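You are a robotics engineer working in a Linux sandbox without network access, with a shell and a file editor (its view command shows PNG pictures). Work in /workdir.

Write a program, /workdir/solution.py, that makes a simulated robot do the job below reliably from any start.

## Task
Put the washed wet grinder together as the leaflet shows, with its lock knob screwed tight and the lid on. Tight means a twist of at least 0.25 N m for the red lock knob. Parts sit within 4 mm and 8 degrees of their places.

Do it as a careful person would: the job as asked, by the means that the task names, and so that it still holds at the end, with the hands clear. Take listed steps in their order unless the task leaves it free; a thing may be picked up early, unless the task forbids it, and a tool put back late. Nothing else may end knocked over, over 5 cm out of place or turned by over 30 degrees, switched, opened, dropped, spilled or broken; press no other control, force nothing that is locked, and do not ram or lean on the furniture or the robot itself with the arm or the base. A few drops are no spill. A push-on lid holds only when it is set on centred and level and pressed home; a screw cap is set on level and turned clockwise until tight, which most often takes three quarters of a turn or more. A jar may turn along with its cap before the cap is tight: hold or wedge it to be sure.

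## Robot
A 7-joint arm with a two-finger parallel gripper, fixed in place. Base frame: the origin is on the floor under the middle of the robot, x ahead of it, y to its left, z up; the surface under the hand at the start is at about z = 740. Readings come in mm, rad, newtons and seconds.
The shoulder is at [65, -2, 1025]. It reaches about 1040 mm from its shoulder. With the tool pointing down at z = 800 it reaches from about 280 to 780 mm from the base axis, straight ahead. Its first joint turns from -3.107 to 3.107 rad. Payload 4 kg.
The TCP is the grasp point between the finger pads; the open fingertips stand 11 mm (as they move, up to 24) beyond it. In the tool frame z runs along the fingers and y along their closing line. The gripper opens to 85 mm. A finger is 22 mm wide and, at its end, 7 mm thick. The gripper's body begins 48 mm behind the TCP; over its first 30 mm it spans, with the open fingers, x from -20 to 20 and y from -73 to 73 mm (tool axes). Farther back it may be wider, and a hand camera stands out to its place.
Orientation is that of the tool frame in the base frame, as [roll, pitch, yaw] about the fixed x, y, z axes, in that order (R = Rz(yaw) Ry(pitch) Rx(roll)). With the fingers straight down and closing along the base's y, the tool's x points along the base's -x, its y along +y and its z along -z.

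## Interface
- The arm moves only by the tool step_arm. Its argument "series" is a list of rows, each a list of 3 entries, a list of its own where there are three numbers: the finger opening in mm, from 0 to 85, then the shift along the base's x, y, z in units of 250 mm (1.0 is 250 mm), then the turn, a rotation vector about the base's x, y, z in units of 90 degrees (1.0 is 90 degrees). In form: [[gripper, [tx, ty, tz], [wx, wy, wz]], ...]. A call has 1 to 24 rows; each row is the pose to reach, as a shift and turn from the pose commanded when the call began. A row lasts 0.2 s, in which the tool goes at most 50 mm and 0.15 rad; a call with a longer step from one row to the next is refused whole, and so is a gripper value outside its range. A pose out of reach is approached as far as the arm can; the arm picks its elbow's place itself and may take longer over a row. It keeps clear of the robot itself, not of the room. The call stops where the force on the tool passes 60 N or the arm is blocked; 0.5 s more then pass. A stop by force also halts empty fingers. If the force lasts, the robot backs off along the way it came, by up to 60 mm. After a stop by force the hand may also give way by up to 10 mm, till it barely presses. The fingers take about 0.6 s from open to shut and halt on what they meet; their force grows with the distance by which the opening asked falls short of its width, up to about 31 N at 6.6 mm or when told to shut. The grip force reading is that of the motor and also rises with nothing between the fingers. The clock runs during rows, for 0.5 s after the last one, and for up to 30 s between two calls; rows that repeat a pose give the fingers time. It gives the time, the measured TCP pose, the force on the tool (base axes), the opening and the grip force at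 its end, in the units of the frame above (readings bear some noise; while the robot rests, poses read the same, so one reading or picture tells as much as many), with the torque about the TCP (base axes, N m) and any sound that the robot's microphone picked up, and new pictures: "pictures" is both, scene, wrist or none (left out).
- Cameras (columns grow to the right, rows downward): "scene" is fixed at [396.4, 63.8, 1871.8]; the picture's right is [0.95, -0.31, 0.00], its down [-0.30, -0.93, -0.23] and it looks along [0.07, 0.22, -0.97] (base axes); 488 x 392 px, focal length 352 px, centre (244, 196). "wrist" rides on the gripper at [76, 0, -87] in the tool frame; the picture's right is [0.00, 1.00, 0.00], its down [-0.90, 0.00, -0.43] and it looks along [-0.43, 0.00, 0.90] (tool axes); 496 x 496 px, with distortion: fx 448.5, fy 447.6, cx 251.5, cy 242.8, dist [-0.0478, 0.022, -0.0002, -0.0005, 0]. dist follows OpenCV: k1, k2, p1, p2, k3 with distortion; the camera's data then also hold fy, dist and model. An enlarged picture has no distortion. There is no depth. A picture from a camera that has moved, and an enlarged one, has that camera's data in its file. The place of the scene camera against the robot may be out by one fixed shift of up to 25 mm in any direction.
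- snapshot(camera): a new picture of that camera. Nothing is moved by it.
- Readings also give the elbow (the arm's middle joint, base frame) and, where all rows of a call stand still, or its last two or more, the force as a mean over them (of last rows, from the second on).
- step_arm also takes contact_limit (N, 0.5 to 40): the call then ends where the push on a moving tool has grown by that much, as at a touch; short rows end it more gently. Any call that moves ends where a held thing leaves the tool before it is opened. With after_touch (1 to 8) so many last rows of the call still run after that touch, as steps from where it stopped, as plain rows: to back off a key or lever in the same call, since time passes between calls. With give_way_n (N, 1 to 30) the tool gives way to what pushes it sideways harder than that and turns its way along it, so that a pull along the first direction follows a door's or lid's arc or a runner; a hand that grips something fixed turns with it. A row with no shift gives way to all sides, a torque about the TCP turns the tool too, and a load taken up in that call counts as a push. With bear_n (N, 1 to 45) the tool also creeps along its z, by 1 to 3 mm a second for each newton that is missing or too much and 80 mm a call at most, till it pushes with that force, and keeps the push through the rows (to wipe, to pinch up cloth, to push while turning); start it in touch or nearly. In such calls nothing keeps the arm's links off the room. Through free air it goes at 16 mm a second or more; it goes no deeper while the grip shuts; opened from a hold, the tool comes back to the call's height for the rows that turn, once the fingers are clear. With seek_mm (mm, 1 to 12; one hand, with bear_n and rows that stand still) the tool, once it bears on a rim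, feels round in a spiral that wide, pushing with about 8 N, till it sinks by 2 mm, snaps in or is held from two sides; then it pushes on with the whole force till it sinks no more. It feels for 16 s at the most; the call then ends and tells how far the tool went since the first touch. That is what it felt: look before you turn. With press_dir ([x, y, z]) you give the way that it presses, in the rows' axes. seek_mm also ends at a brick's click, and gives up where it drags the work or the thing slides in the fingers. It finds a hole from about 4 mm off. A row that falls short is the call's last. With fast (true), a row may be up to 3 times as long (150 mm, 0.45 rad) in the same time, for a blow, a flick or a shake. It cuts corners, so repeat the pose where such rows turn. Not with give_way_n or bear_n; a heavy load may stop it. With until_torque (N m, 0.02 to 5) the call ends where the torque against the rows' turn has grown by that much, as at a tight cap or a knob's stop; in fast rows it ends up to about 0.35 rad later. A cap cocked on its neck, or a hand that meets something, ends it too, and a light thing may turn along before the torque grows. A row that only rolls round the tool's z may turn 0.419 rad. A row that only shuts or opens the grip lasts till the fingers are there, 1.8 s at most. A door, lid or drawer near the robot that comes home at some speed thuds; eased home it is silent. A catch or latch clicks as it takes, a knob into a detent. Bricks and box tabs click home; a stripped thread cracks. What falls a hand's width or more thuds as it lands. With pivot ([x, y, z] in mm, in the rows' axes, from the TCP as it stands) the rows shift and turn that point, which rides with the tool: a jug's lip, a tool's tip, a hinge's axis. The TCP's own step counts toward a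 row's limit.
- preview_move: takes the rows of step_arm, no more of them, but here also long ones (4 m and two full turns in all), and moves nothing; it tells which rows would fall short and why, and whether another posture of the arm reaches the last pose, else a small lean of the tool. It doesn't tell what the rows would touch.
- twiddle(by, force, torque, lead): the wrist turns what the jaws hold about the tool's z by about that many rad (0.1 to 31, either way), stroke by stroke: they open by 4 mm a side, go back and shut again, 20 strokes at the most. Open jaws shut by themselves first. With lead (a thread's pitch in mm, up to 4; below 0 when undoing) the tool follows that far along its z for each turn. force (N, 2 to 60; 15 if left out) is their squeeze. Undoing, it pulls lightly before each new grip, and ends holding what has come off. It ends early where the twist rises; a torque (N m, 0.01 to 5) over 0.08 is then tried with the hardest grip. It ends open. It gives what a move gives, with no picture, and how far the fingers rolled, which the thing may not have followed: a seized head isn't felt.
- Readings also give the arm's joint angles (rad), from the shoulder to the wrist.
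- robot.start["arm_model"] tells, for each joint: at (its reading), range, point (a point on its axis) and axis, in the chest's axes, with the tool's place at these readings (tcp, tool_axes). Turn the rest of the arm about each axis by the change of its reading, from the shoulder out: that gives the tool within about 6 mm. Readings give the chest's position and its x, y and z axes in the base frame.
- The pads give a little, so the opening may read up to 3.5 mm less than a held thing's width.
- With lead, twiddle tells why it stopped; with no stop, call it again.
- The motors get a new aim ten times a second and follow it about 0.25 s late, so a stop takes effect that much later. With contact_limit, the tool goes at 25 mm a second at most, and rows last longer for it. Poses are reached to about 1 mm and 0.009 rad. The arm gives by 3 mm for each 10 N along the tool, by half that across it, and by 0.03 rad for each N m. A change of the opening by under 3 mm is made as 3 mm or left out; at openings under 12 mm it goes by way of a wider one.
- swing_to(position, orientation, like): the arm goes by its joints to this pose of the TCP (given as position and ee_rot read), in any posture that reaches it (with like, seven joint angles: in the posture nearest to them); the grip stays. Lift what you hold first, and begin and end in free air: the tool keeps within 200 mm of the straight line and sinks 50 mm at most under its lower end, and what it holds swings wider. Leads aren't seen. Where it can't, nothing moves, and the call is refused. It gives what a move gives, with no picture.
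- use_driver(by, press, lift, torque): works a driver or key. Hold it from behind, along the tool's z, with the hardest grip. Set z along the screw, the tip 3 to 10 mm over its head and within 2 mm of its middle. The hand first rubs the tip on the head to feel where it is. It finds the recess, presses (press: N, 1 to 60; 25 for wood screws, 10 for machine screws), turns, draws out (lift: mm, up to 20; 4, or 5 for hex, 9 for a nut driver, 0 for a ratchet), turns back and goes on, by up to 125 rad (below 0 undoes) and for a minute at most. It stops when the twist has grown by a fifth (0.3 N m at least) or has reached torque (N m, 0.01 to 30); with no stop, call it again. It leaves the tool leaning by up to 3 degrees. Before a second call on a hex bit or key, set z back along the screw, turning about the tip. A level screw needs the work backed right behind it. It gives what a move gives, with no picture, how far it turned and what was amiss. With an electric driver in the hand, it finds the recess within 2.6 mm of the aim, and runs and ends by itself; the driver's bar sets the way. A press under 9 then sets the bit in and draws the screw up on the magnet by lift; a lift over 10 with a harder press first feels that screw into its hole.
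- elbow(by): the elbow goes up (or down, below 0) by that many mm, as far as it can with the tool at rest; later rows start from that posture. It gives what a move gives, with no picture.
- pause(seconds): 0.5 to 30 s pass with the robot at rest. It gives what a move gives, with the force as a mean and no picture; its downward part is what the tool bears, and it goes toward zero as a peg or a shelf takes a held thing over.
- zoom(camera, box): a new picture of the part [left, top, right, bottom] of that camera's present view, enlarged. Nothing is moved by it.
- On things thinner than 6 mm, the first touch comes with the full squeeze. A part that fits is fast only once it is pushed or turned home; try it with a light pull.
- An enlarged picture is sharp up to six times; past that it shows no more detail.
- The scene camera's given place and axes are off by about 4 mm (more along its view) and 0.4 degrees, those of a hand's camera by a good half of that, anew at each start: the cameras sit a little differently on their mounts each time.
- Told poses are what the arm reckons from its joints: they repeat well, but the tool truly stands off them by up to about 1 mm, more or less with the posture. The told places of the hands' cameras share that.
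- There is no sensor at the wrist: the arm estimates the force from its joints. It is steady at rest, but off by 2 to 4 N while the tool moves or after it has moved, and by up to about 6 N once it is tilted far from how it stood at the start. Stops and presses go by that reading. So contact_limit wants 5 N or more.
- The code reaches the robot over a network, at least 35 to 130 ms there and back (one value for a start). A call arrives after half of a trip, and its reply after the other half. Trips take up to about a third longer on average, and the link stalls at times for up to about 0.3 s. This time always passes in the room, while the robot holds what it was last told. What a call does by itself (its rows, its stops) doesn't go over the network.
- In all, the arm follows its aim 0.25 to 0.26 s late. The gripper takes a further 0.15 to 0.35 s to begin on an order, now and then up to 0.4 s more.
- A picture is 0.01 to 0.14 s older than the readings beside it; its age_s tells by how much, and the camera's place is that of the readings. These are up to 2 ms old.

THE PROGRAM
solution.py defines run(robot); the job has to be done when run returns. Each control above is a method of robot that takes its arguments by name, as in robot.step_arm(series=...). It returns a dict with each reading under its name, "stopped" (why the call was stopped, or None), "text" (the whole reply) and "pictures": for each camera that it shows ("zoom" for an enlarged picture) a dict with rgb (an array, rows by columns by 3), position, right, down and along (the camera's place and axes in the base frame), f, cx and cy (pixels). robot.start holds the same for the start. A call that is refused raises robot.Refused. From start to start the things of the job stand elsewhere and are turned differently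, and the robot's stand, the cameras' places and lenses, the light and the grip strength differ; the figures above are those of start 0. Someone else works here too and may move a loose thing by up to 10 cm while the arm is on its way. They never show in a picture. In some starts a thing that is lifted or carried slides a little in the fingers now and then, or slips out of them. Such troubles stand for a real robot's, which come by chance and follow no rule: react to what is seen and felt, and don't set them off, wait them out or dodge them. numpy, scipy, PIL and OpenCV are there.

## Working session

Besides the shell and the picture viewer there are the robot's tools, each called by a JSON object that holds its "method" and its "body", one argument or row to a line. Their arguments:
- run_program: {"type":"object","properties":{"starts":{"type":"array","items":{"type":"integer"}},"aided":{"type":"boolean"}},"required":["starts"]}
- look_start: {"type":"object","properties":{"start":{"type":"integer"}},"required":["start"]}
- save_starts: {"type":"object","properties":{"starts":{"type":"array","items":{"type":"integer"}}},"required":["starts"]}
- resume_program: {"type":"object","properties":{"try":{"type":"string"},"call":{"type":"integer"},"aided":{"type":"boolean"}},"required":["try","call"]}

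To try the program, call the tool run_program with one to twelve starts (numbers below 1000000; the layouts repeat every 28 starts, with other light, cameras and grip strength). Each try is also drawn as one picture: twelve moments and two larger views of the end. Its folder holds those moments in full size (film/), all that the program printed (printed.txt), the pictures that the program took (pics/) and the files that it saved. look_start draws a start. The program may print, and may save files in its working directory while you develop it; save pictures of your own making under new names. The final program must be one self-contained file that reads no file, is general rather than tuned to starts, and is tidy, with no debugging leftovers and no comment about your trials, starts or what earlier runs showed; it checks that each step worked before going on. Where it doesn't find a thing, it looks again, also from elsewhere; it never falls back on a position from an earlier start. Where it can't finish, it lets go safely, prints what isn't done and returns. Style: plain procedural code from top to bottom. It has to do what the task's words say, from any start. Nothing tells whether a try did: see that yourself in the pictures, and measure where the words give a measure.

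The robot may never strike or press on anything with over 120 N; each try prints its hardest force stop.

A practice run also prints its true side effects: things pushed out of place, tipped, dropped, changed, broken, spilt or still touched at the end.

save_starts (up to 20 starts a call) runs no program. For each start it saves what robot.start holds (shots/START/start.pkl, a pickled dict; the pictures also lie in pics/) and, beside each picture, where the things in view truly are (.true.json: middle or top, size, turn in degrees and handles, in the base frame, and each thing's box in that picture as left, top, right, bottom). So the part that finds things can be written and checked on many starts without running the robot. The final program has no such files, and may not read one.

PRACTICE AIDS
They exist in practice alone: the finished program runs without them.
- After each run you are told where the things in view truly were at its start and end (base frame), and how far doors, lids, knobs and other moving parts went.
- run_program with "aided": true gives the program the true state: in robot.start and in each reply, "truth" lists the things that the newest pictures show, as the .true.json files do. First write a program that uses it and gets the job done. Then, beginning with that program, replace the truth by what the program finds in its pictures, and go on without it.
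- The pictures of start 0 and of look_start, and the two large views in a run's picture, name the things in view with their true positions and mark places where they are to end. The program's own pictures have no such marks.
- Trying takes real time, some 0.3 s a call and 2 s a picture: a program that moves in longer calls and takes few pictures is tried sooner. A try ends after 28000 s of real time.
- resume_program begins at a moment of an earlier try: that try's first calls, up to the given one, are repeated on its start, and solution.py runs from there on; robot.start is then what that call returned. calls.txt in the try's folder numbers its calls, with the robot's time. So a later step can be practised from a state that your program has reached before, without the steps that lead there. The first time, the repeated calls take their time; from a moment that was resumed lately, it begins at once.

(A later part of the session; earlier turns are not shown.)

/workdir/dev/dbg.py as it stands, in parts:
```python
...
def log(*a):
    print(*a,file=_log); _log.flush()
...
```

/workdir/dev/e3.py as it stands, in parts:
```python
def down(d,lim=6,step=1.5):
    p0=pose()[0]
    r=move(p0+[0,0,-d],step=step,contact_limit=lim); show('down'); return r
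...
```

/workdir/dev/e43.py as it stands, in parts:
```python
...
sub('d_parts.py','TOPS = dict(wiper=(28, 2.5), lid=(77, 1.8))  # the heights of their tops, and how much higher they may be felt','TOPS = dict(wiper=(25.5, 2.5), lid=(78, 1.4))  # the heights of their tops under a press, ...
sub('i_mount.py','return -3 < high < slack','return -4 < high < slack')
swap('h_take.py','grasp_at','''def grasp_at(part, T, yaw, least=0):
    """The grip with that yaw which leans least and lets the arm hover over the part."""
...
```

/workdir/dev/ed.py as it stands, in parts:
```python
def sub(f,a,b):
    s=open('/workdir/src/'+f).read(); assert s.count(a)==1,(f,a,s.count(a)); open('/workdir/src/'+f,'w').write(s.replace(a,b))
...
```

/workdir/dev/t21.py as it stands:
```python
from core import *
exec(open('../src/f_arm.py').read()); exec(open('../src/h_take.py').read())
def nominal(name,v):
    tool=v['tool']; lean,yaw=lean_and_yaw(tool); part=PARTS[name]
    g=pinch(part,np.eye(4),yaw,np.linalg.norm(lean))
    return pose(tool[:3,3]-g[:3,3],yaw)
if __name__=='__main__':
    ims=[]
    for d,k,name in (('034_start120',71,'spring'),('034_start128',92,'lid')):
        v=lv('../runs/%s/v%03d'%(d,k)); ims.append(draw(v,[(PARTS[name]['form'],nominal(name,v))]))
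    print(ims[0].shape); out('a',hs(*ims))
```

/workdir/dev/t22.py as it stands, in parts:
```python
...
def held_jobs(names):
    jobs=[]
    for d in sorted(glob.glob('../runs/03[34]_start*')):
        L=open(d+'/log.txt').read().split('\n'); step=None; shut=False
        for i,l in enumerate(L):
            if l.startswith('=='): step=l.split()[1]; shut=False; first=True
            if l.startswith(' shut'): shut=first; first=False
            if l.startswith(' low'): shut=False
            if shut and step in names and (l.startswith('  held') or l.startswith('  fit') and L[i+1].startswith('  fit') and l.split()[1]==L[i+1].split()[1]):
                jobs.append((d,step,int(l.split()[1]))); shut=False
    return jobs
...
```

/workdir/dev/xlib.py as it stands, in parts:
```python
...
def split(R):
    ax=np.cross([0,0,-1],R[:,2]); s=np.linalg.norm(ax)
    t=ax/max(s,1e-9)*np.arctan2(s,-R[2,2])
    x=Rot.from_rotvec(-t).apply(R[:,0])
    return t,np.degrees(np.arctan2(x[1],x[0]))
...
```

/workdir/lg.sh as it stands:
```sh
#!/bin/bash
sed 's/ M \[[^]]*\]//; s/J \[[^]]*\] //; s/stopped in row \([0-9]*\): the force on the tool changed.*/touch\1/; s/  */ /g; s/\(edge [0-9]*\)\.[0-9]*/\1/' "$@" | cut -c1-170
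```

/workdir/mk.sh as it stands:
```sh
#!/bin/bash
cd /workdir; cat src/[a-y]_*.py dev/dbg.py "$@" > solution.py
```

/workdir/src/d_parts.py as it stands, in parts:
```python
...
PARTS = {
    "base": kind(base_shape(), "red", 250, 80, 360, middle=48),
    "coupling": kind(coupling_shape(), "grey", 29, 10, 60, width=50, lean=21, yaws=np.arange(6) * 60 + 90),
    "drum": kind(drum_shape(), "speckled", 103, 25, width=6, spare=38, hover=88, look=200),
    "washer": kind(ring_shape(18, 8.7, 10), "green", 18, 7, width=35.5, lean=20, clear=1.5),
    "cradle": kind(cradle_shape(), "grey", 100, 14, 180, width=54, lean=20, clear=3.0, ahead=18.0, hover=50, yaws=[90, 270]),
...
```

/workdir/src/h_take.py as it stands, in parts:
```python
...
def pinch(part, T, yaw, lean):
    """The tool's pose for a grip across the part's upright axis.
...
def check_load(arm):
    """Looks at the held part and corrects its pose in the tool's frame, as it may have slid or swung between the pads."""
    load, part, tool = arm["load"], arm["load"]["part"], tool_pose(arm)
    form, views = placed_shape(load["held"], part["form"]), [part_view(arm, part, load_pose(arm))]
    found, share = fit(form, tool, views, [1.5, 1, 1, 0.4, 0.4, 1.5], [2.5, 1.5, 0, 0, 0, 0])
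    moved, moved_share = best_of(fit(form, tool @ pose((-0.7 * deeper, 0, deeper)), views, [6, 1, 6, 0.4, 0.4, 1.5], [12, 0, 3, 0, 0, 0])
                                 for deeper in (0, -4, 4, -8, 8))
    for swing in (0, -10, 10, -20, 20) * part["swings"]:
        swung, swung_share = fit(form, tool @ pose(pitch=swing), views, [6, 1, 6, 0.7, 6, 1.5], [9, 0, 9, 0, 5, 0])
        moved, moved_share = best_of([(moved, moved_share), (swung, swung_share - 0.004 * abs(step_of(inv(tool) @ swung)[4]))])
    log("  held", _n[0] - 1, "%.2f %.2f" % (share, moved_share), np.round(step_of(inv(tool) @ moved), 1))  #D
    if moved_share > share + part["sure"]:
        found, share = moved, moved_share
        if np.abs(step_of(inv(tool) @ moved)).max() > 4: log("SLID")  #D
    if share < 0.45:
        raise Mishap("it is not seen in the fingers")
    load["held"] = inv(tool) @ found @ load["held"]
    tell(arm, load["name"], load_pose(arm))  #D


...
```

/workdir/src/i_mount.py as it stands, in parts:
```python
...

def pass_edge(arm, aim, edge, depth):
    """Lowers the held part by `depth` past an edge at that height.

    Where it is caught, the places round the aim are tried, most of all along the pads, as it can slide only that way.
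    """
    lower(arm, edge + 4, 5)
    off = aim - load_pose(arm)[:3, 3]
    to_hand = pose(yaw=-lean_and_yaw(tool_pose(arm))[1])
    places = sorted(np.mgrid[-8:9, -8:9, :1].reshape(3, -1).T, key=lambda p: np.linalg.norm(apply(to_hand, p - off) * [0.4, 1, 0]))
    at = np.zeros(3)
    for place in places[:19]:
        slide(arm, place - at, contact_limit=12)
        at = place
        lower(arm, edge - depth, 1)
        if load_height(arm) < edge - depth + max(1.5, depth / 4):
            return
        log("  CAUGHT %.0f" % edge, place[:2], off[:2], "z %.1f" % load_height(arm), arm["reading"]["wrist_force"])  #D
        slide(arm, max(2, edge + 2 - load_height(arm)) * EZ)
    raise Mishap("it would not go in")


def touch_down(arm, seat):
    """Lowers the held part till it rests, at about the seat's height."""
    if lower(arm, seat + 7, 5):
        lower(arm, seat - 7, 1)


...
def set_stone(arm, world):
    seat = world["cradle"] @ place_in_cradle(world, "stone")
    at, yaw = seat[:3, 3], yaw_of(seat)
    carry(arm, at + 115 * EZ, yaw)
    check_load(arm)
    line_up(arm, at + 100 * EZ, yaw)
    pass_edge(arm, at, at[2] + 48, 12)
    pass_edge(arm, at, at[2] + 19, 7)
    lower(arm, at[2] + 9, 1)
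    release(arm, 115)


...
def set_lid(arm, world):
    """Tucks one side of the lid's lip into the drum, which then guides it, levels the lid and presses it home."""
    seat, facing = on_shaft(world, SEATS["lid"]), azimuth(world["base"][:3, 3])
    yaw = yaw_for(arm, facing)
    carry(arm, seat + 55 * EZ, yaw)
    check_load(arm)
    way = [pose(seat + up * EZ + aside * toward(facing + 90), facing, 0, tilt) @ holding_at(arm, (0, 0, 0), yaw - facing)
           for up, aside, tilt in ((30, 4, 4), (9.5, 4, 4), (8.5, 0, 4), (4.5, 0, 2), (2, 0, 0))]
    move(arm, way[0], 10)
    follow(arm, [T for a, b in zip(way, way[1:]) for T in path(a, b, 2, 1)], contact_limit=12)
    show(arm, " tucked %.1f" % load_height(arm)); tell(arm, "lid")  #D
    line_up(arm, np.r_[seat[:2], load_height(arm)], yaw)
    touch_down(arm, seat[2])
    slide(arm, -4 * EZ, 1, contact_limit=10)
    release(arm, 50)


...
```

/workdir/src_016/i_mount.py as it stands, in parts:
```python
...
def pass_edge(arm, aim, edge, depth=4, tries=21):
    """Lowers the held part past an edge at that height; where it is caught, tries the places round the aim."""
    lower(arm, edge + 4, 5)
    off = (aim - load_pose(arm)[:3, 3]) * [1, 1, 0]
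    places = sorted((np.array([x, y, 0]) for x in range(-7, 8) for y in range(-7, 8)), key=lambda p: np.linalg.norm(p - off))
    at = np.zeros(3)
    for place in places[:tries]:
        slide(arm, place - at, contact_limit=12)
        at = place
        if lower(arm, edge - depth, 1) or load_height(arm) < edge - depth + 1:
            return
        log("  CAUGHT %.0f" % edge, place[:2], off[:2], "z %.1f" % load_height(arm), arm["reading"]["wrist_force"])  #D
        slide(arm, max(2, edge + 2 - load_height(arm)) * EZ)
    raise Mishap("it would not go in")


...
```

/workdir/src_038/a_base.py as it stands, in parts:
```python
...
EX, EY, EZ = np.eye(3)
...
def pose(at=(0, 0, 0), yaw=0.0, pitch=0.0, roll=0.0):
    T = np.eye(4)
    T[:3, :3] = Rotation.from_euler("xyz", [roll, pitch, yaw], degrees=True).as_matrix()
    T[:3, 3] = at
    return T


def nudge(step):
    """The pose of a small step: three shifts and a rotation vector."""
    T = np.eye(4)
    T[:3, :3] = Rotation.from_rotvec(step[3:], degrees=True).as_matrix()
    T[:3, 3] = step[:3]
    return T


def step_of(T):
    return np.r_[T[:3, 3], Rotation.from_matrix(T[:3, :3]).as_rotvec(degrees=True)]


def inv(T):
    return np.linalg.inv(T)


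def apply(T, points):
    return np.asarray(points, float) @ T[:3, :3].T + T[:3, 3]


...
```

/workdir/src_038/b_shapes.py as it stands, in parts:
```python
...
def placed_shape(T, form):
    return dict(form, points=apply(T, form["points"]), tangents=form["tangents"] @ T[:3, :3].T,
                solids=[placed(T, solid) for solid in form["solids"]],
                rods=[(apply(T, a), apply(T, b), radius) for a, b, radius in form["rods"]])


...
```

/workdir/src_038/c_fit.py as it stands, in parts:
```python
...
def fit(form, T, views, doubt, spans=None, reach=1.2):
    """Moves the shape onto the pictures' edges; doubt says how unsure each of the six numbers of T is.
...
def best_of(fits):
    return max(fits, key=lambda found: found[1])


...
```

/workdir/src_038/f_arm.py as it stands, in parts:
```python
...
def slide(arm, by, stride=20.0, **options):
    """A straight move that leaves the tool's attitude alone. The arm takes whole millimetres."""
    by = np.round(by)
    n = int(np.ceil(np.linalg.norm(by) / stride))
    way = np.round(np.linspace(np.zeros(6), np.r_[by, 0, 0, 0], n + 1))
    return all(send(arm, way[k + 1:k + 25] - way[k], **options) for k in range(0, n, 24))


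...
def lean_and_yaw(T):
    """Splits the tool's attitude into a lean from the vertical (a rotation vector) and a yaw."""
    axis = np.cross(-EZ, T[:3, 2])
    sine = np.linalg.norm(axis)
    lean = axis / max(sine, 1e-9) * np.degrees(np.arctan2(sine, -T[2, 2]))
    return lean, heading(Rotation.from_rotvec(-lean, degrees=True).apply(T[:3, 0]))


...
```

View /workdir/pics/a.png

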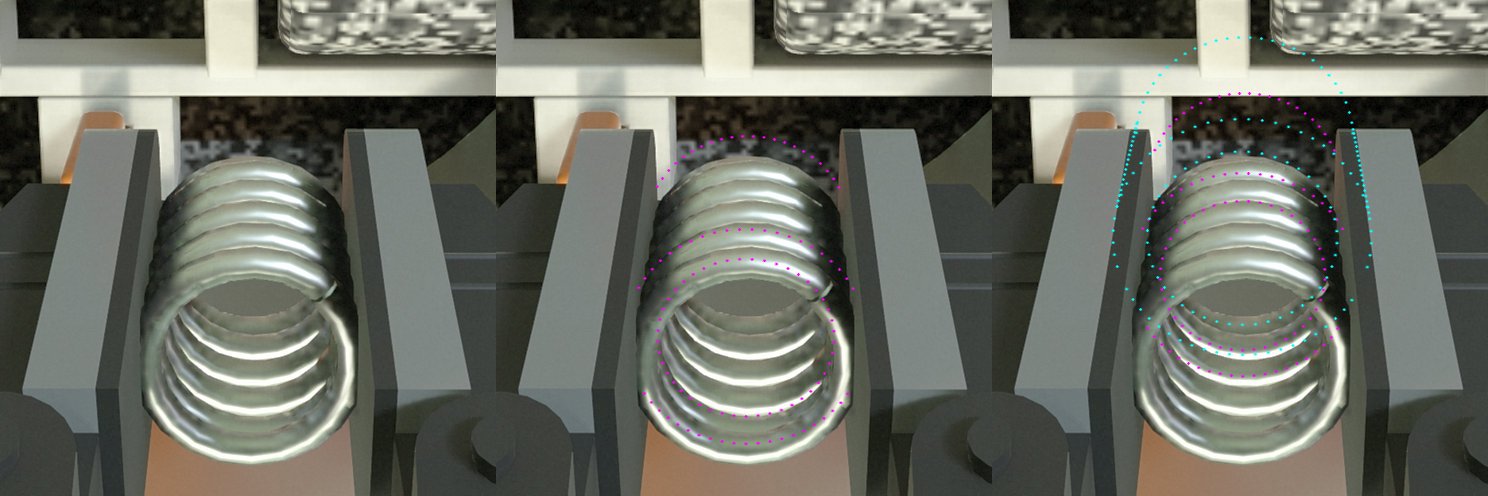

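```bash
cd /workdir/dev && sed -i "s#03\[34\]_start#03[5-9]_start#" t22.py && cat > t42.py <<'E'
from t22 import *
import time
MID=dict(coupling=7.4,washer=5,cradle=17,stone=0,sleeve=10,spring=10.7,collar=4.5,knob=12.5,lid=39)
W=held_jobs(['wiper'])
def job(j):
    d,name,k=j
    v=lv(d+'/v%03d'%k); tool=v['tool']; T=nominal(name,v); L=open(d+'/log.txt').read().split('\n')
    lean,yaw=lean_and_yaw(tool)
    if name=='wiper' and any(x[0]==d and x[2]<k for x in W): T=pose(tool[:3,3]-pinch(dict(PARTS[name],ahead=8),np.eye(4),yaw,0)[:3,3],yaw+180)
    if name in('coupling','cradle'): T=T@pose(yaw=90)
    H=inv(tool)@T; f=placed_shape(H,PARTS[name]['form']); c=apply(H,(17,0,-5) if name=='wiper' else MID[name]*EZ)
    true=None
    for i,l in enumerate(L):
        if l.startswith('  held %d '%k):
            n=[float(x) for x in re.findall(r'-?\d+\.?\d*',l)]; e=[x for x in L[i+1:i+3] if 'ERR' in x]
            if e:
                e=[float(x) for x in re.findall(r'-?\d+\.?\d*',e[0])]
                true=np.r_[(apply(nudge(np.array(n[3:])) if n[2]>n[1]+PARTS[name]['sure']-.005 else np.eye(4),c)-e[:3]-c)[[0,2]],e[4]]
    r=[fit(f,tool,[v],[1.5,1,1,.4,.4,1.5],[2.5,1.5,0,0,0,0]),best_of(fit(f,tool@pose((-.7*z,0,z)),[v],[6,1,6,.4,.4,1.5],[12,0,3,0,0,0]) for z in (-8,-4,0,4,8))]
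    t=time.process_time()
    r.append(best_of(fit(f,tool@pose((x,0,z)),[v],[6,1,6,.4,.4,1.5],[1.5,0,1.5,0,0,0]) for x in range(-9,10,3) for z in range(-9,10,3) if np.hypot(x,z)<11))
    return name,d[-12:],[x[1] for x in r],[(apply(inv(tool)@x[0],c)-c)[[0,2]] for x in r],true,time.process_time()-t
if __name__=='__main__':
    R=Pool(8).map(job,held_jobs([n for n in PARTS if n not in('drum','base')])); pickle.dump(R,open('/tmp/R.pkl','wb'))
    print(len(R),np.mean([x[5] for x in R]))
    for name,d,s,st,true,_ in sorted(R,key=lambda x:x[0]):
        sure=PARTS[name]['sure']; o=st[1] if s[1]>s[0]+sure else st[0]; n=st[2] if s[2]>s[0]+sure else st[0]
        if np.abs(o-n).max()>1.5 or np.abs(n).max()>3.5 or true is not None and np.abs(true[:2]).max()>3.5: print(name,d[:3],d[-3:],'%.2f %.2f %.2f'%tuple(s),o,n,'' if true is None else 'true %s'%true)
E
OMP_NUM_THREADS=1 timeout 570 python t42.py 2>&1 | tail -70
```

```text
258 0.6565664110542636
cradle 038 122 0.49 0.56 0.56 [-1.8  5.9] [-1.8  5.9] true [0.2 3.9 4. ]
lid 038 129 0.54 0.79 0.79 [-3.8 -1.1] [-3.8 -1.1] true [-2.1 -1.1  3. ]
lid 039 138 0.62 0.93 0.95 [-0.1  7.3] [-0.   7.3] true [0.  7.5 2. ]
spring 039 113 0.57 0.63 0.79 [-0.1 -0.2] [-1.7 -8.5] true [ 0.2 -8.3  0. ]
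stone 039 113 0.43 0.78 0.78 [-0.8  4. ] [-0.8  4. ] true [-0.4  3.1  5. ]
stone 039 137 0.29 0.40 0.42 [-1.5  6.4] [-1.9  7. ] true [0.5 6.8 9. ]
stone 039 138 0.46 0.74 0.74 [0.3 5.3] [0.3 5.3] true [1.3 5.7 5. ]
stone 039 138 0.41 0.74 0.74 [0.4 3.8] [0.4 3.8] true [0.2 4.3 4. ]
wiper 039 138 0.68 0.86 0.85 [0.2 4.7] [0.2 4.6] true [2.6 3.4 5. ]
wiper 039 141 0.77 0.87 0.88 [0.7 0.1] [-0.3  5.6] true [1.3 3.3 6. ]
```

```bash
cd /workdir/dev && cat > t43.py <<'E'
from t42 import *
def job(j):
    d,name,k=j
    v=lv(d+'/v%03d'%k); tool=v['tool']; T=nominal(name,v)
    lean,yaw=lean_and_yaw(tool)
    if name=='wiper' and any(x[0]==d and x[2]<k for x in W): T=pose(tool[:3,3]-pinch(dict(PARTS[name],ahead=8),np.eye(4),yaw,0)[:3,3],yaw+180)
    if name in('coupling','cradle'): T=T@pose(yaw=90)
    H=inv(tool)@T; f=placed_shape(H,PARTS[name]['form']); c=apply(H,(17,0,-5) if name=='wiper' else MID[name]*EZ)
    A,a=best_of(fit(f,tool@pose((x,0,z)),[v],[6,1,6,.4,.4,1.5],[1.5,0,1.5,0,0,0]) for x in range(-9,10,3) for z in range(-9,10,3) if np.hypot(x,z)<11)
    if np.abs(step_of(inv(tool)@A)).max()<3.3 and not (name=='stone' and d.endswith('0')): return
    r=[fit(f,A@pose(c,0,p)@pose(-c),[v],[6,1,6,.4,.1,1.5],[3,0,3,0,0,0]) for p in range(-12,13,3)]
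    B,b=best_of(fit(f,A@pose(c,0,p)@pose(-c),[v],[6,1,6,.7,6,1.5],[3,0,3,0,1.5,0]) for p in range(-12,13,3))
    return '%s %s %s | %.2f %s'%(name,d[-3:],' '.join('%.2f'%x[1] for x in r),b,np.r_[(apply(inv(tool)@B,c)-c)[[0,2]],step_of(inv(tool)@B)[3:]])
if __name__=='__main__':
    for r in Pool(8).map(job,held_jobs(['stone','wiper','cradle','lid','spring'])):
        if r: print(r)
E
OMP_NUM_THREADS=1 timeout 570 python t43.py 2>&1 | tail -70; grep -h -B1 -A1 SLID ../runs/03[5-9]*/log.txt | ../lg.sh | grep -v -e SLID -e '^--'
```

```text
stone 120 0.37 0.40 0.46 0.51 0.78 0.70 0.51 0.45 0.38 | 0.81 [-0.8  0.1 -0.   0.7  0.1]
stone 120 0.39 0.38 0.44 0.52 0.77 0.72 0.53 0.48 0.40 | 0.80 [-0.2 -0.6 -0.   0.7 -0. ]
wiper 120 0.81 0.79 0.78 0.81 0.83 0.75 0.72 0.70 0.63 | 0.84 [ 2.8 -5.3 -0.2 -0.5  0.3]
cradle 122 0.44 0.52 0.66 0.71 0.57 0.54 0.40 0.44 0.40 | 0.78 [-0.7  3.5  0.2 -3.8 -0.2]
stone 122 0.40 0.47 0.54 0.75 0.67 0.44 0.40 0.43 0.35 | 0.75 [ 0.1  3.4  0.  -3.1 -0.1]
wiper 128 0.70 0.80 0.82 0.78 0.81 0.82 0.73 0.76 0.67 | 0.83 [-0.8  3.2  0.1  2.4 -0. ]
lid 129 0.70 0.70 0.73 0.79 0.78 0.79 0.75 0.76 0.65 | 0.81 [-3.2 -1.3 -0.   0.8 -0. ]
stone 130 0.39 0.38 0.47 0.53 0.80 0.69 0.50 0.41 0.45 | 0.81 [ 0.1 -1.   0.   0.6 -0.8]
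stone 130 0.39 0.35 0.47 0.55 0.72 0.69 0.50 0.44 0.44 | 0.72 [-0.3 -0.8 -0.   0.5 -0.6]
wiper 130 0.91 0.81 0.73 0.78 0.78 0.72 0.66 0.69 0.63 | 0.83 [ 3.2 -2.5 -0.2 -4.  -0.3]
wiper 134 0.88 0.82 0.79 0.83 0.79 0.77 0.74 0.70 0.60 | 0.87 [  0.1  -0.8  -0.2 -10.4  -0. ]
stone 113 0.36 0.40 0.42 0.52 0.78 0.65 0.50 0.42 0.47 | 0.79 [-0.7  4.  -0.   0.4 -0. ]
spring 113 0.61 0.62 0.62 0.66 0.78 0.67 0.52 0.58 0.54 | 0.79 [-1.6 -8.7  0.2 -1.1  0.2]
stone 137 0.30 0.35 0.40 0.34 0.42 0.51 0.72 0.70 0.54 | 0.78 [ 0.7  7.8 -0.1  7.2 -0.1]
stone 138 0.27 0.35 0.43 0.53 0.74 0.68 0.51 0.41 0.42 | 0.77 [ 0.5  5.4 -0.   0.9  0. ]
stone 138 0.32 0.35 0.46 0.51 0.74 0.68 0.48 0.34 0.43 | 0.75 [ 0.5  3.9 -0.   0.7 -0.2]
wiper 138 0.76 0.78 0.83 0.82 0.82 0.85 0.88 0.79 0.75 | 0.92 [0.6 4.4 0.4 3.4 0.4]
spring 138 0.62 0.63 0.62 0.71 0.70 0.64 0.59 0.66 0.59 | 0.70 [-2.2  3.5  0.1  0.5  0.1]
lid 138 0.38 0.79 0.99 0.99 0.93 0.96 0.74 0.73 0.28 | 0.99 [-2.1  6.6  0.  -3.3  0. ]
stone 140 0.37 0.35 0.46 0.51 0.77 0.65 0.44 0.42 0.41 | 0.77 [-0.1  0.3 -0.   0.6 -0.1]
stone 140 0.35 0.38 0.44 0.50 0.78 0.69 0.48 0.36 0.41 | 0.79 [ 0.  -0.  -0.   0.5 -0.1]
wiper 141 0.81 0.80 0.87 0.87 0.86 0.87 0.90 0.90 0.83 | 0.94 [ 0.6  4.9  0.4  5.  -0. ]
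 held 30 0.58 0.80 [ 1.1 0.3 1.2 -0.3 -4.2 -0.3]
 ERR cradle [ 0.1 0.6 -0.6] tilt 3.9/4
 held 63 0.74 0.85 [-3.3 0.4 7.7 -0.2 -0. 0.2]
 ERR wiper [-1.9 -0.2 1.7] tilt 0.6/7
 held 69 0.55 0.76 [-1.8 -0.2 -9. -0. -0. 0.6]
 ERR wiper [-3.2 0.2 2. ] tilt 0.3/7
 held 31 0.59 0.65 [ 1.4 0. -1.3 0.2 -4.1 -0. ]
 ERR cradle [ 0.7 1.3 -2.9] tilt 4.0/2
 held 75 0.56 0.64 [ 13.8 0.1 -14.4 -0. 0. -0. ]
 ERR spring [13.6 0.3 -6.1] tilt 0.2/0
 held 36 0.34 0.75 [-0.6 -0.3 7.4 0. 7.5 -0.1]
 ERR stone [-0. 0.4 0.5] tilt 7.2/9
 held 36 0.45 0.75 [ 0.3 -0.1 5. 0. 0.7 -0.1]
 ERR stone [-0.9 0.4 -0.7] tilt 0.8/5
 held 37 0.26 0.71 [-2.2 0. 11.3 -0. 27.6 -0. ]
 ERR stone [-0.9 0.8 -0. ] tilt 27.9/29
 held 49 0.38 0.75 [ 0.4 0.1 4.5 -0. 0.8 -0.1]
 ERR stone [ 0.3 -0.3 0.2] tilt 0.6/4
 held 63 0.69 0.83 [-0.4 0.2 4.8 0.2 0. 0.1]
 ERR wiper [-3. -0.3 1.4] tilt 0.2/5
 held 97 0.46 0.90 [ 0.1 -0.4 7.2 0. 0. 0. ]
 ERR lid [ 0.1 -0.3 -0.3] tilt 0.2/2
```

```bash
cd /workdir && awk '$2+0>283 && $2+0<318' runs/039_start138/calls.txt | cut -c1-210; grep -A12 '^== cradle' runs/039_start138/log.txt | tail -7 | ./lg.sh;  grep TRUE runs/039_start138/log.txt | sed -n 4,10p
```

```text
159 287.1 s step_arm
160 288.9 s step_arm
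161 289.0 s zoom
162 289.3 s snapshot
163 290.1 s step_arm
164 292.6 s step_arm
165 293.4 s step_arm
166 295.3 s step_arm
167 296.1 s step_arm
168 296.8 s step_arm
169 298.5 s step_arm
170 299.3 s step_arm
171 300.1 s step_arm
172 302.3 s step_arm
173 303.2 s step_arm
174 304.0 s step_arm
175 305.7 s step_arm
176 306.5 s step_arm
177 307.3 s step_arm
178 309.0 s step_arm
179 309.8 s step_arm
180 310.5 s step_arm
181 312.7 s step_arm
182 313.5 s step_arm
183 314.3 s step_arm
184 316.1 s step_arm
185 316.9 s step_arm
186 317.7 s step_arm
 ERR cradle [-0.4 0. -0.9] tilt 0.0/0
 low 883.7 t259 [259.3, 510.3, 910.6] F [0.0, -3.3, 3.8] g 53.9 25.3 j3/7 [-46. -88.] touch11
 fit 33 [279.7 522.1 884.9] yaw -61.0 tilt 0.3 share 0.71 moved [-0.2 -0.2 2.3 0.2 -0.1 0.4]
 fit 33 [279.7 522.1 884.9] yaw -61.0 tilt 0.3 share 0.71 moved [-0.2 -0.2 2.4 0.2 -0.2 0.4]
CHECK cradle share 0.71 [-0.2 -0.2 2.3 0.2 -0.1 0.4] colour 0.93
 off [-0.4 0.1 2.3] 0.3
 off [-0.4 0.1 2.3] 0.3
TRUE drum ([279.0, 523.0, 964.0], -65.0, 2)
TRUE drum ([280.0, 523.0, 890.0], -65.0, 1)
TRUE drum ([281.0, 523.0, 889.0], -65.0, 0)
TRUE washer ([281.0, 522.0, 878.0], -36.0, 0)
TRUE cradle ([281.0, 522.0, 900.0], -61.0, 0)
TRUE stone ([566.0, 311.0, 784.0], -45.0, 1) ([311.0, 468.0, 938.0], -61.0, 33)
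TRUE stone ([566.0, 311.0, 784.0], -45.0, 1) ([311.0, 467.0, 938.0], -61.0, 32)
```

```bash
cd /workdir && for d in runs/03[89]_*; do awk '/^== lid/{f=1} f&&/tucked|low|FEEL|STOP/' $d/log.txt | sed 's/ t[0-9]* \[[^]]*\]//; s/ g [0-9].*//' | tr -d '\n'; echo; done
```

```text
 tucked 948.0 F [2.1, 0.5, -0.4] low 946.6 F [-0.1, 0.3, 6.7]  FEEL 0.5 [0.3, 0.0, 2.7]
 tucked 948.1 F [3.8, 3.1, 1.3] low 945.8 F [1.6, 1.0, 4.1]  FEEL 1.1 [-0.7, -1.8, 0.9]
 tucked 947.9 F [-3.2, -2.1, -1.5] low 946.5 F [-2.5, -3.3, 6.3]  FEEL 1.1 [-0.7, -2.1, 0.9]
 tucked 946.3 F [0.8, 1.2, 1.7] low 945.8 F [1.1, 2.3, 7.1]  FEEL 1.6 [0.4, 1.5, 1.4]
 tucked 948.3 F [-3.4, -2.6, -0.4] low 946.6 F [0.0, -1.2, 5.7]  FEEL 1.0 [-0.1, -0.5, 3.5]
 tucked 947.5 F [-0.2, -0.6, -0.9] low 946.7 F [-0.4, -2.5, 6.3]  FEEL 1.6 [1.5, 0.3, 1.5]
 tucked 947.4 F [-0.8, 0.5, -3.0] low 944.4 F [-1.8, -1.6, 3.6]  FEEL 1.1 [-0.4, -0.4, -0.3]
 tucked 948.7 F [2.9, -0.8, 0.1] low 946.9 F [0.6, -0.2, 4.4]  FEEL -0.6 [2.7, -0.9, 1.3]
 tucked 947.7 F [-2.0, 0.9, -2.0] low 946.7 F [-0.7, -0.2, 3.1]  FEEL 0.8 [-1.4, 1.2, 2.1]
 tucked 948.1 F [-0.3, 1.0, -1.1] low 946.6 F [0.3, 0.1, 5.6]  FEEL 0.8 [-0.8, -0.4, 1.3]

 tucked 947.4 F [1.1, -0.6, -1.7] low 946.1 F [0.9, -0.5, 3.6]  FEEL 0.7 [0.9, -1.8, 2.7]
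 tucked 947.8 F [4.3, 2.1, 0.4]STOP F [3.9, 1.9, -0.4] low 946.1 F [3.9, 1.9, -0.4]  FEEL 0.4 [0.9, -0.8, 1.6]
 tucked 949.1 F [3.3, 1.7, 2.9] low 945.8 F [3.7, 2.6, 4.3]  FEEL 0.5 [-1.2, 0.6, 1.5]
 tucked 948.2 F [0.3, -1.7, 1.1] low 946.1 F [1.4, -1.0, 5.9]  FEEL 0.1 [-1.3, -2.0, 2.8]
 tucked 949.2 F [-0.7, -1.3, -1.9] low 946.8 F [-1.0, -2.0, 5.2]  FEEL -1.4 [-1.8, -1.0, 0.8]
 tucked 947.9 F [0.0, 0.7, 0.2] low 946.1 F [0.4, 0.5, 6.5]  FEEL 0.2 [0.2, 0.4, 1.9]
 tucked 948.6 F [0.7, -0.8, -2.4] low 947.5 F [0.8, -1.2, 5.5]  FEEL -0.9 [-0.3, -1.1, -0.6]
 tucked 947.8 F [-0.1, 1.1, -2.5] low 945.8 F [0.3, 1.4, 2.9]  FEEL -0.4 [0.3, 0.0, 0.8]
 tucked 946.8 F [0.7, 1.1, -2.3] low 946.3 F [-0.2, 0.9, 4.3]  FEEL 0.3 [1.0, -0.2, 0.1]
 tucked 948.1 F [-2.3, 0.1, -2.4] low 946.2 F [-3.7, 0.1, 4.1]  FEEL 0.8 [-1.4, 0.4, 2.1]
 tucked 947.5 F [0.4, 2.2, -1.9] low 946.6 F [-2.6, 0.0, 5.6]  FEEL -0.3 [-1.4, 0.0, 1.3]
```

```bash
cd /workdir && grep STOP runs/039_start136/log.txt | cut -c1-260; cat runs/039_start136/printed.txt; cd dev && cat > e44.py <<'E'
from ed import *
sub('h_take.py','''    moved, moved_share = best_of(fit(form, tool @ pose((-0.7 * deeper, 0, deeper)), views, [6, 1, 6, 0.4, 0.4, 1.5], [12, 0, 3, 0, 0, 0])
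                                 for deeper in (0, -4, 4, -8, 8))
''','''    slips = [(x, 0, z) for x in range(-9, 10, 3) for z in range(-9, 10, 3) if np.hypot(x, z) < 11]
    moved, moved_share = best_of(fit(form, tool @ pose(slip), views, [6, 1, 6, 0.4, 0.4, 1.5], [1.5, 0, 1.5, 0, 0, 0]) for slip in slips)
''')
sub('i_mount.py','''    touch_down(arm, seat[2])
    slide(arm, -4 * EZ, 1, contact_limit=10)
''','''    touch_down(arm, seat[2])
''')
sub('i_mount.py','levels the lid and presses it home.','levels the lid and sets it down.')
sub('i_mount.py','def pass_edge(arm, aim, edge, depth):','def pass_edge(arm, aim, edge, depth, spacing=1, tries=19):')
sub('i_mount.py','sorted(np.mgrid[-8:9, -8:9, :1].reshape(3, -1).T, key','sorted(spacing * np.mgrid[-8:9, -8:9, :1].reshape(3, -1).T, key')
sub('i_mount.py','places[:19]','places[:tries]')
sub('i_mount.py','''    pass_edge(arm, at, at[2] + 48, 12)
    pass_edge(arm, at, at[2] + 19, 7)
''','''    # Each catch levers the stone round in the fingers, so it is looked at anew after a few.
    pass_edge(arm, at, at[2] + 48, 12, spacing=2, tries=5)
    pass_edge(arm, at, at[2] + 19, 7, tries=9)
''')
E
python e44.py; grep -h "CAUGHT 91" ../runs/03[5-9]*/log.txt | wc -l; cat ../src/e_find.py
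```

```text
STOP t885 [364.0, 459.8, 1034.8] F [3.9, 1.9, -0.4] g 35.3 32.0 j3/7 [-16.  -6.] stopped in row 4: the force on the tool passed its limit at 60 N (the readings are from after the stop); the c  
The grinder is put together, with its knob tight and its lid on.
1
# ---------------------------------------------------------------- finding parts by colour and outline

def hues(view):
    return view["log"][..., ::2] - view["log"][..., 1:2]


def colour_cast(views):
    """How the camera tints its pictures, judged by the blue trays."""
    hue = np.vstack([hues(view)[::4, ::4].reshape(-1, 2) for view in views])
    blue = hue[hue[:, 1] - hue[:, 0] > 0.35]
    return np.clip(1.2 * (np.median(blue, 0) - TRAY_HUE), -0.25, 0.25) if len(blue) > 1000 else np.zeros(2)


def colour_map(view, colour):
    """How well each pixel agrees with the colour, from 0 to 1."""
    if "colours" not in view:
        hue, green = hues(view) - view["cast"], view["log"][..., 1]
        odds = np.exp(-np.stack([((hue - h) ** 2).sum(2) for h in HUES.values()]) / (2 * 0.14 ** 2)) + 1e-30
        maps = dict(zip(HUES, (odds / odds.sum(0)).astype(np.float32)))
        grain = cv2.GaussianBlur(np.abs(green - cv2.GaussianBlur(green, (0, 0), 3)), (0, 0), 1)
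        maps["speckled"] = (maps["grey"] + maps["sheen"]) * np.clip(cv2.medianBlur(grain, 5) / 0.05 - 0.4, 0, 1)
        maps["orange"] = maps["orange"] + maps["sheen"]
        view["colours"] = maps
    return view["colours"][colour]


def square(centre, cells, cell):
    """A level grid of points round the centre."""
    x, y = np.meshgrid(*[np.arange(-cells, cells + 1) * cell] * 2)
    return centre + np.stack([x, y, 0 * x], -1)


def unhidden(view):
    """The pixels that the hand doesn't cover."""
    if "free" not in view:
        h, w = view["rgb"].shape[:2]
        pixels = np.stack(np.meshgrid(np.linspace(0, w - 1, 100), np.linspace(0, h - 1, 100)), -1).reshape(-1, 2)
        far = apply(view["camera"], 300 * np.c_[(pixels - view["centre"]) / view["focal"], np.ones(len(pixels))])
        covered = hidden(far, view["camera"][:3, 3], view["hiders"]).reshape(100, 100).astype(np.float32)
        view["free"] = 1 - cv2.resize(cv2.dilate(covered, np.ones((3, 3))), (w, h))
    return view["free"]


def from_above(view, colour, points):
    """The colour's map at a grid of points, and where the view shows them."""
    pixels = project(view, points)
    shown = (sample(unhidden(view), pixels) * in_picture(view, pixels, 0)).astype(np.float32)
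    return sample(colour_map(view, colour), pixels) * shown, shown


def silhouette(part, yaw, eye, cells, cell):
    """The part's patch on its level as seen from the eye, which is given from the patch's middle, and a rim round it."""
    points = square(np.zeros(3), cells, cell).reshape(-1, 3)
    own = pose(part["level"] * EZ, -yaw)
    patch = hidden(apply(own, points + (points - eye) * 90 / eye[2]), apply(own, eye), part["form"]["solids"])
    patch = patch.reshape(2 * cells + 1, -1).astype(np.float32)
    return patch, cv2.dilate(patch, cv2.getStructuringElement(cv2.MORPH_ELLIPSE, (7, 7))) - patch


def matches(part, views, centre, span, count, near=None):
    """The best places within the span of the centre, each as (score, pose).

    The score is the colour's share in the part's patch less its share in the rim. Near a known pose
    the patch is drawn as each camera sees it, otherwise as from straight above.
    """
    slanted = near is not None
    cell = np.clip(part["radius"] / 22, 1.2, 6) if slanted else np.clip(part["radius"] / 18, 1.6, 10)
    cells = int((part["radius"] + 22 * slanted) / cell) + 4
    middle = centre + part["level"] * EZ
    grid = square(middle, cells + int(span / cell), cell)
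    maps = [(view["camera"][:3, 3] - middle, from_above(view, part["colour"], grid)) for view in views]
    maps = [(eye if slanted else 1e4 * EZ, seen) for eye, seen in maps if seen[1].mean() > 0.1]
    if not maps:
        return []
    yaws = np.arange(0, part["period"], 6.0) if part["period"] else [0.0]
    if slanted and part["radius"] > 90 and part["period"]:
        yaws = yaw_of(near) + np.add.outer(np.arange(0, part["period"], 180), np.arange(-9, 10, 3.0)).ravel()
    scores = []
    for yaw in yaws:
        sums = 0
        for eye, seen in maps:
            sums = sums + np.array([[cv2.matchTemplate(m, k / k.sum(), cv2.TM_CCORR) for m in seen]
                                    for k in silhouette(part, yaw, eye, cells, cell)])
        scores.append((sums[0, 0] / (sums[0, 1] + 0.1)) - (sums[1, 0] + 0.05) / (sums[1, 1] + 0.05))
    best, turn = np.max(scores, 0), np.argmax(scores, 0)
    places, found = grid[cells:-cells, cells:-cells] - part["level"] * EZ, []
    for _ in range(count):
        k = np.unravel_index(best.argmax(), best.shape)
        found.append((float(best[k]), pose(places[k], yaws[turn[k]])))
        best[np.linalg.norm(places - places[k], axis=2) < max(25, part["radius"])] = -1
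    return found


def share_round(views, colour, T, radius):
    """The colour's share of the ground round a place."""
    grid = square(T[:3, 3] * [1, 1, 0] + TRAY * EZ, 12, radius / 12)
    seen = np.sum([from_above(view, colour, grid) for view in views], axis=(0, 2, 3))
    return seen[0] / (seen[1] + 1)


def colour_share(part, T, views):
    """The share of the part's colour in the patch that it covers at this pose."""
    cell, middle = part["radius"] / 20, T[:3, 3] + part["level"] * EZ
    sums = np.zeros(2)
    for view in views:
        patch = silhouette(part, yaw_of(T), view["camera"][:3, 3] - middle, 24, cell)[0]
        sums += (np.array(from_above(view, part["colour"], square(middle, 24, cell))) * patch).sum((1, 2))
    return sums[0] / (sums[1] + 1)


def candidates(name, views, near=None):
    """Where the views may show the part, as (score, pose), the likeliest first."""
    part, found = PARTS[name], []
    height, rough = (RESTING[name], []) if near is None else (near[2, 3], [(1.0, near)])
    for view in views:
        eye, along = view["camera"][:3, 3], view["camera"][:3, 2]
        distance = (height - eye[2]) / along[2]
        rough += matches(part, [view], eye + distance * along, 0.65 * distance, 8)
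    for score, T in sorted(rough, key=lambda c: -c[0]):
        if score > 0.1 and len(found) < 4 + 3 * part["count"] and all(apart(T, other) > max(20, part["radius"]) for _, other in found):
            found += matches(part, views, T[:3, 3], 8 + part["radius"] / 2, 1, T)
    rated = []
    for score, T in found:
        broad = name in ("drum", "lid")
        on_tray = min(1, share_round(views, "blue", T, 135 if broad else part["radius"] + 25) / (0.12 if broad else 0.35))
        if name == "lid":
            score -= share_round(views, "blue", T, 55)
        T, share = best_of(settle(part, T @ pose(yaw=turn), views) for turn in ((0, 20, 40) if part["period"] == 60 else (0,)))
        if name == "base":
            T, share = best_of([(T, share), settle(part, turned_about(name, T), views)])
        if name == "wiper":
            T, share = settle(part, blade_side(views, T), views)
        rated.append((score + share + 0.3 * on_tray, T))
    return sorted(rated, key=lambda c: -c[0])


def middle_of(name, T):
    return T @ pose(PARTS[name]["middle"] * EX)


def turned_about(name, T):
    """The base and a wiper look much the same from above in this pose."""
    return T @ pose(2 * PARTS[name]["middle"] * EX, 180)


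def blade_side(views, T):
    """The wiper's pose or its reverse, whichever is redder where the blade should hang."""
    blade = np.array([[(x, 0, z) for x in range(25, 38, 2) for z in range(-33, -12, 2)]])

    def redness(way, view):
        hue = sample(hues(view), project(view, apply(way, blade)))
        return np.mean(hue[..., 0] - hue[..., 1])

    shown = [view for view in views if in_picture(view, project(view, T[:3, 3]), 25)]
    return max((T, turned_about("wiper", T)), key=lambda way: sum(redness(way, view) for view in shown))


def settle(part, T, views):
    """Fits the part's edges in the views that show it best."""
    middle = T[:3, 3] + part["level"] * EZ
    views = sorted(views, key=lambda v: np.linalg.norm(project(v, middle) - v["centre"]))[:2]
    span, turn = 3 + min(part["radius"], 100) / 8, min(part["period"] / 2, 400 / part["radius"])
    return fit(part["form"], T, views, [span, span, 0.5, 0.2, 0.2, turn], [span, span, 0, 0, 0, turn], 1.8)
```

```bash
cd /workdir && ./mk.sh && python -c "import ast;ast.parse(open('solution.py').read())" && cp -r src src_040
```

```text
(no output)
```

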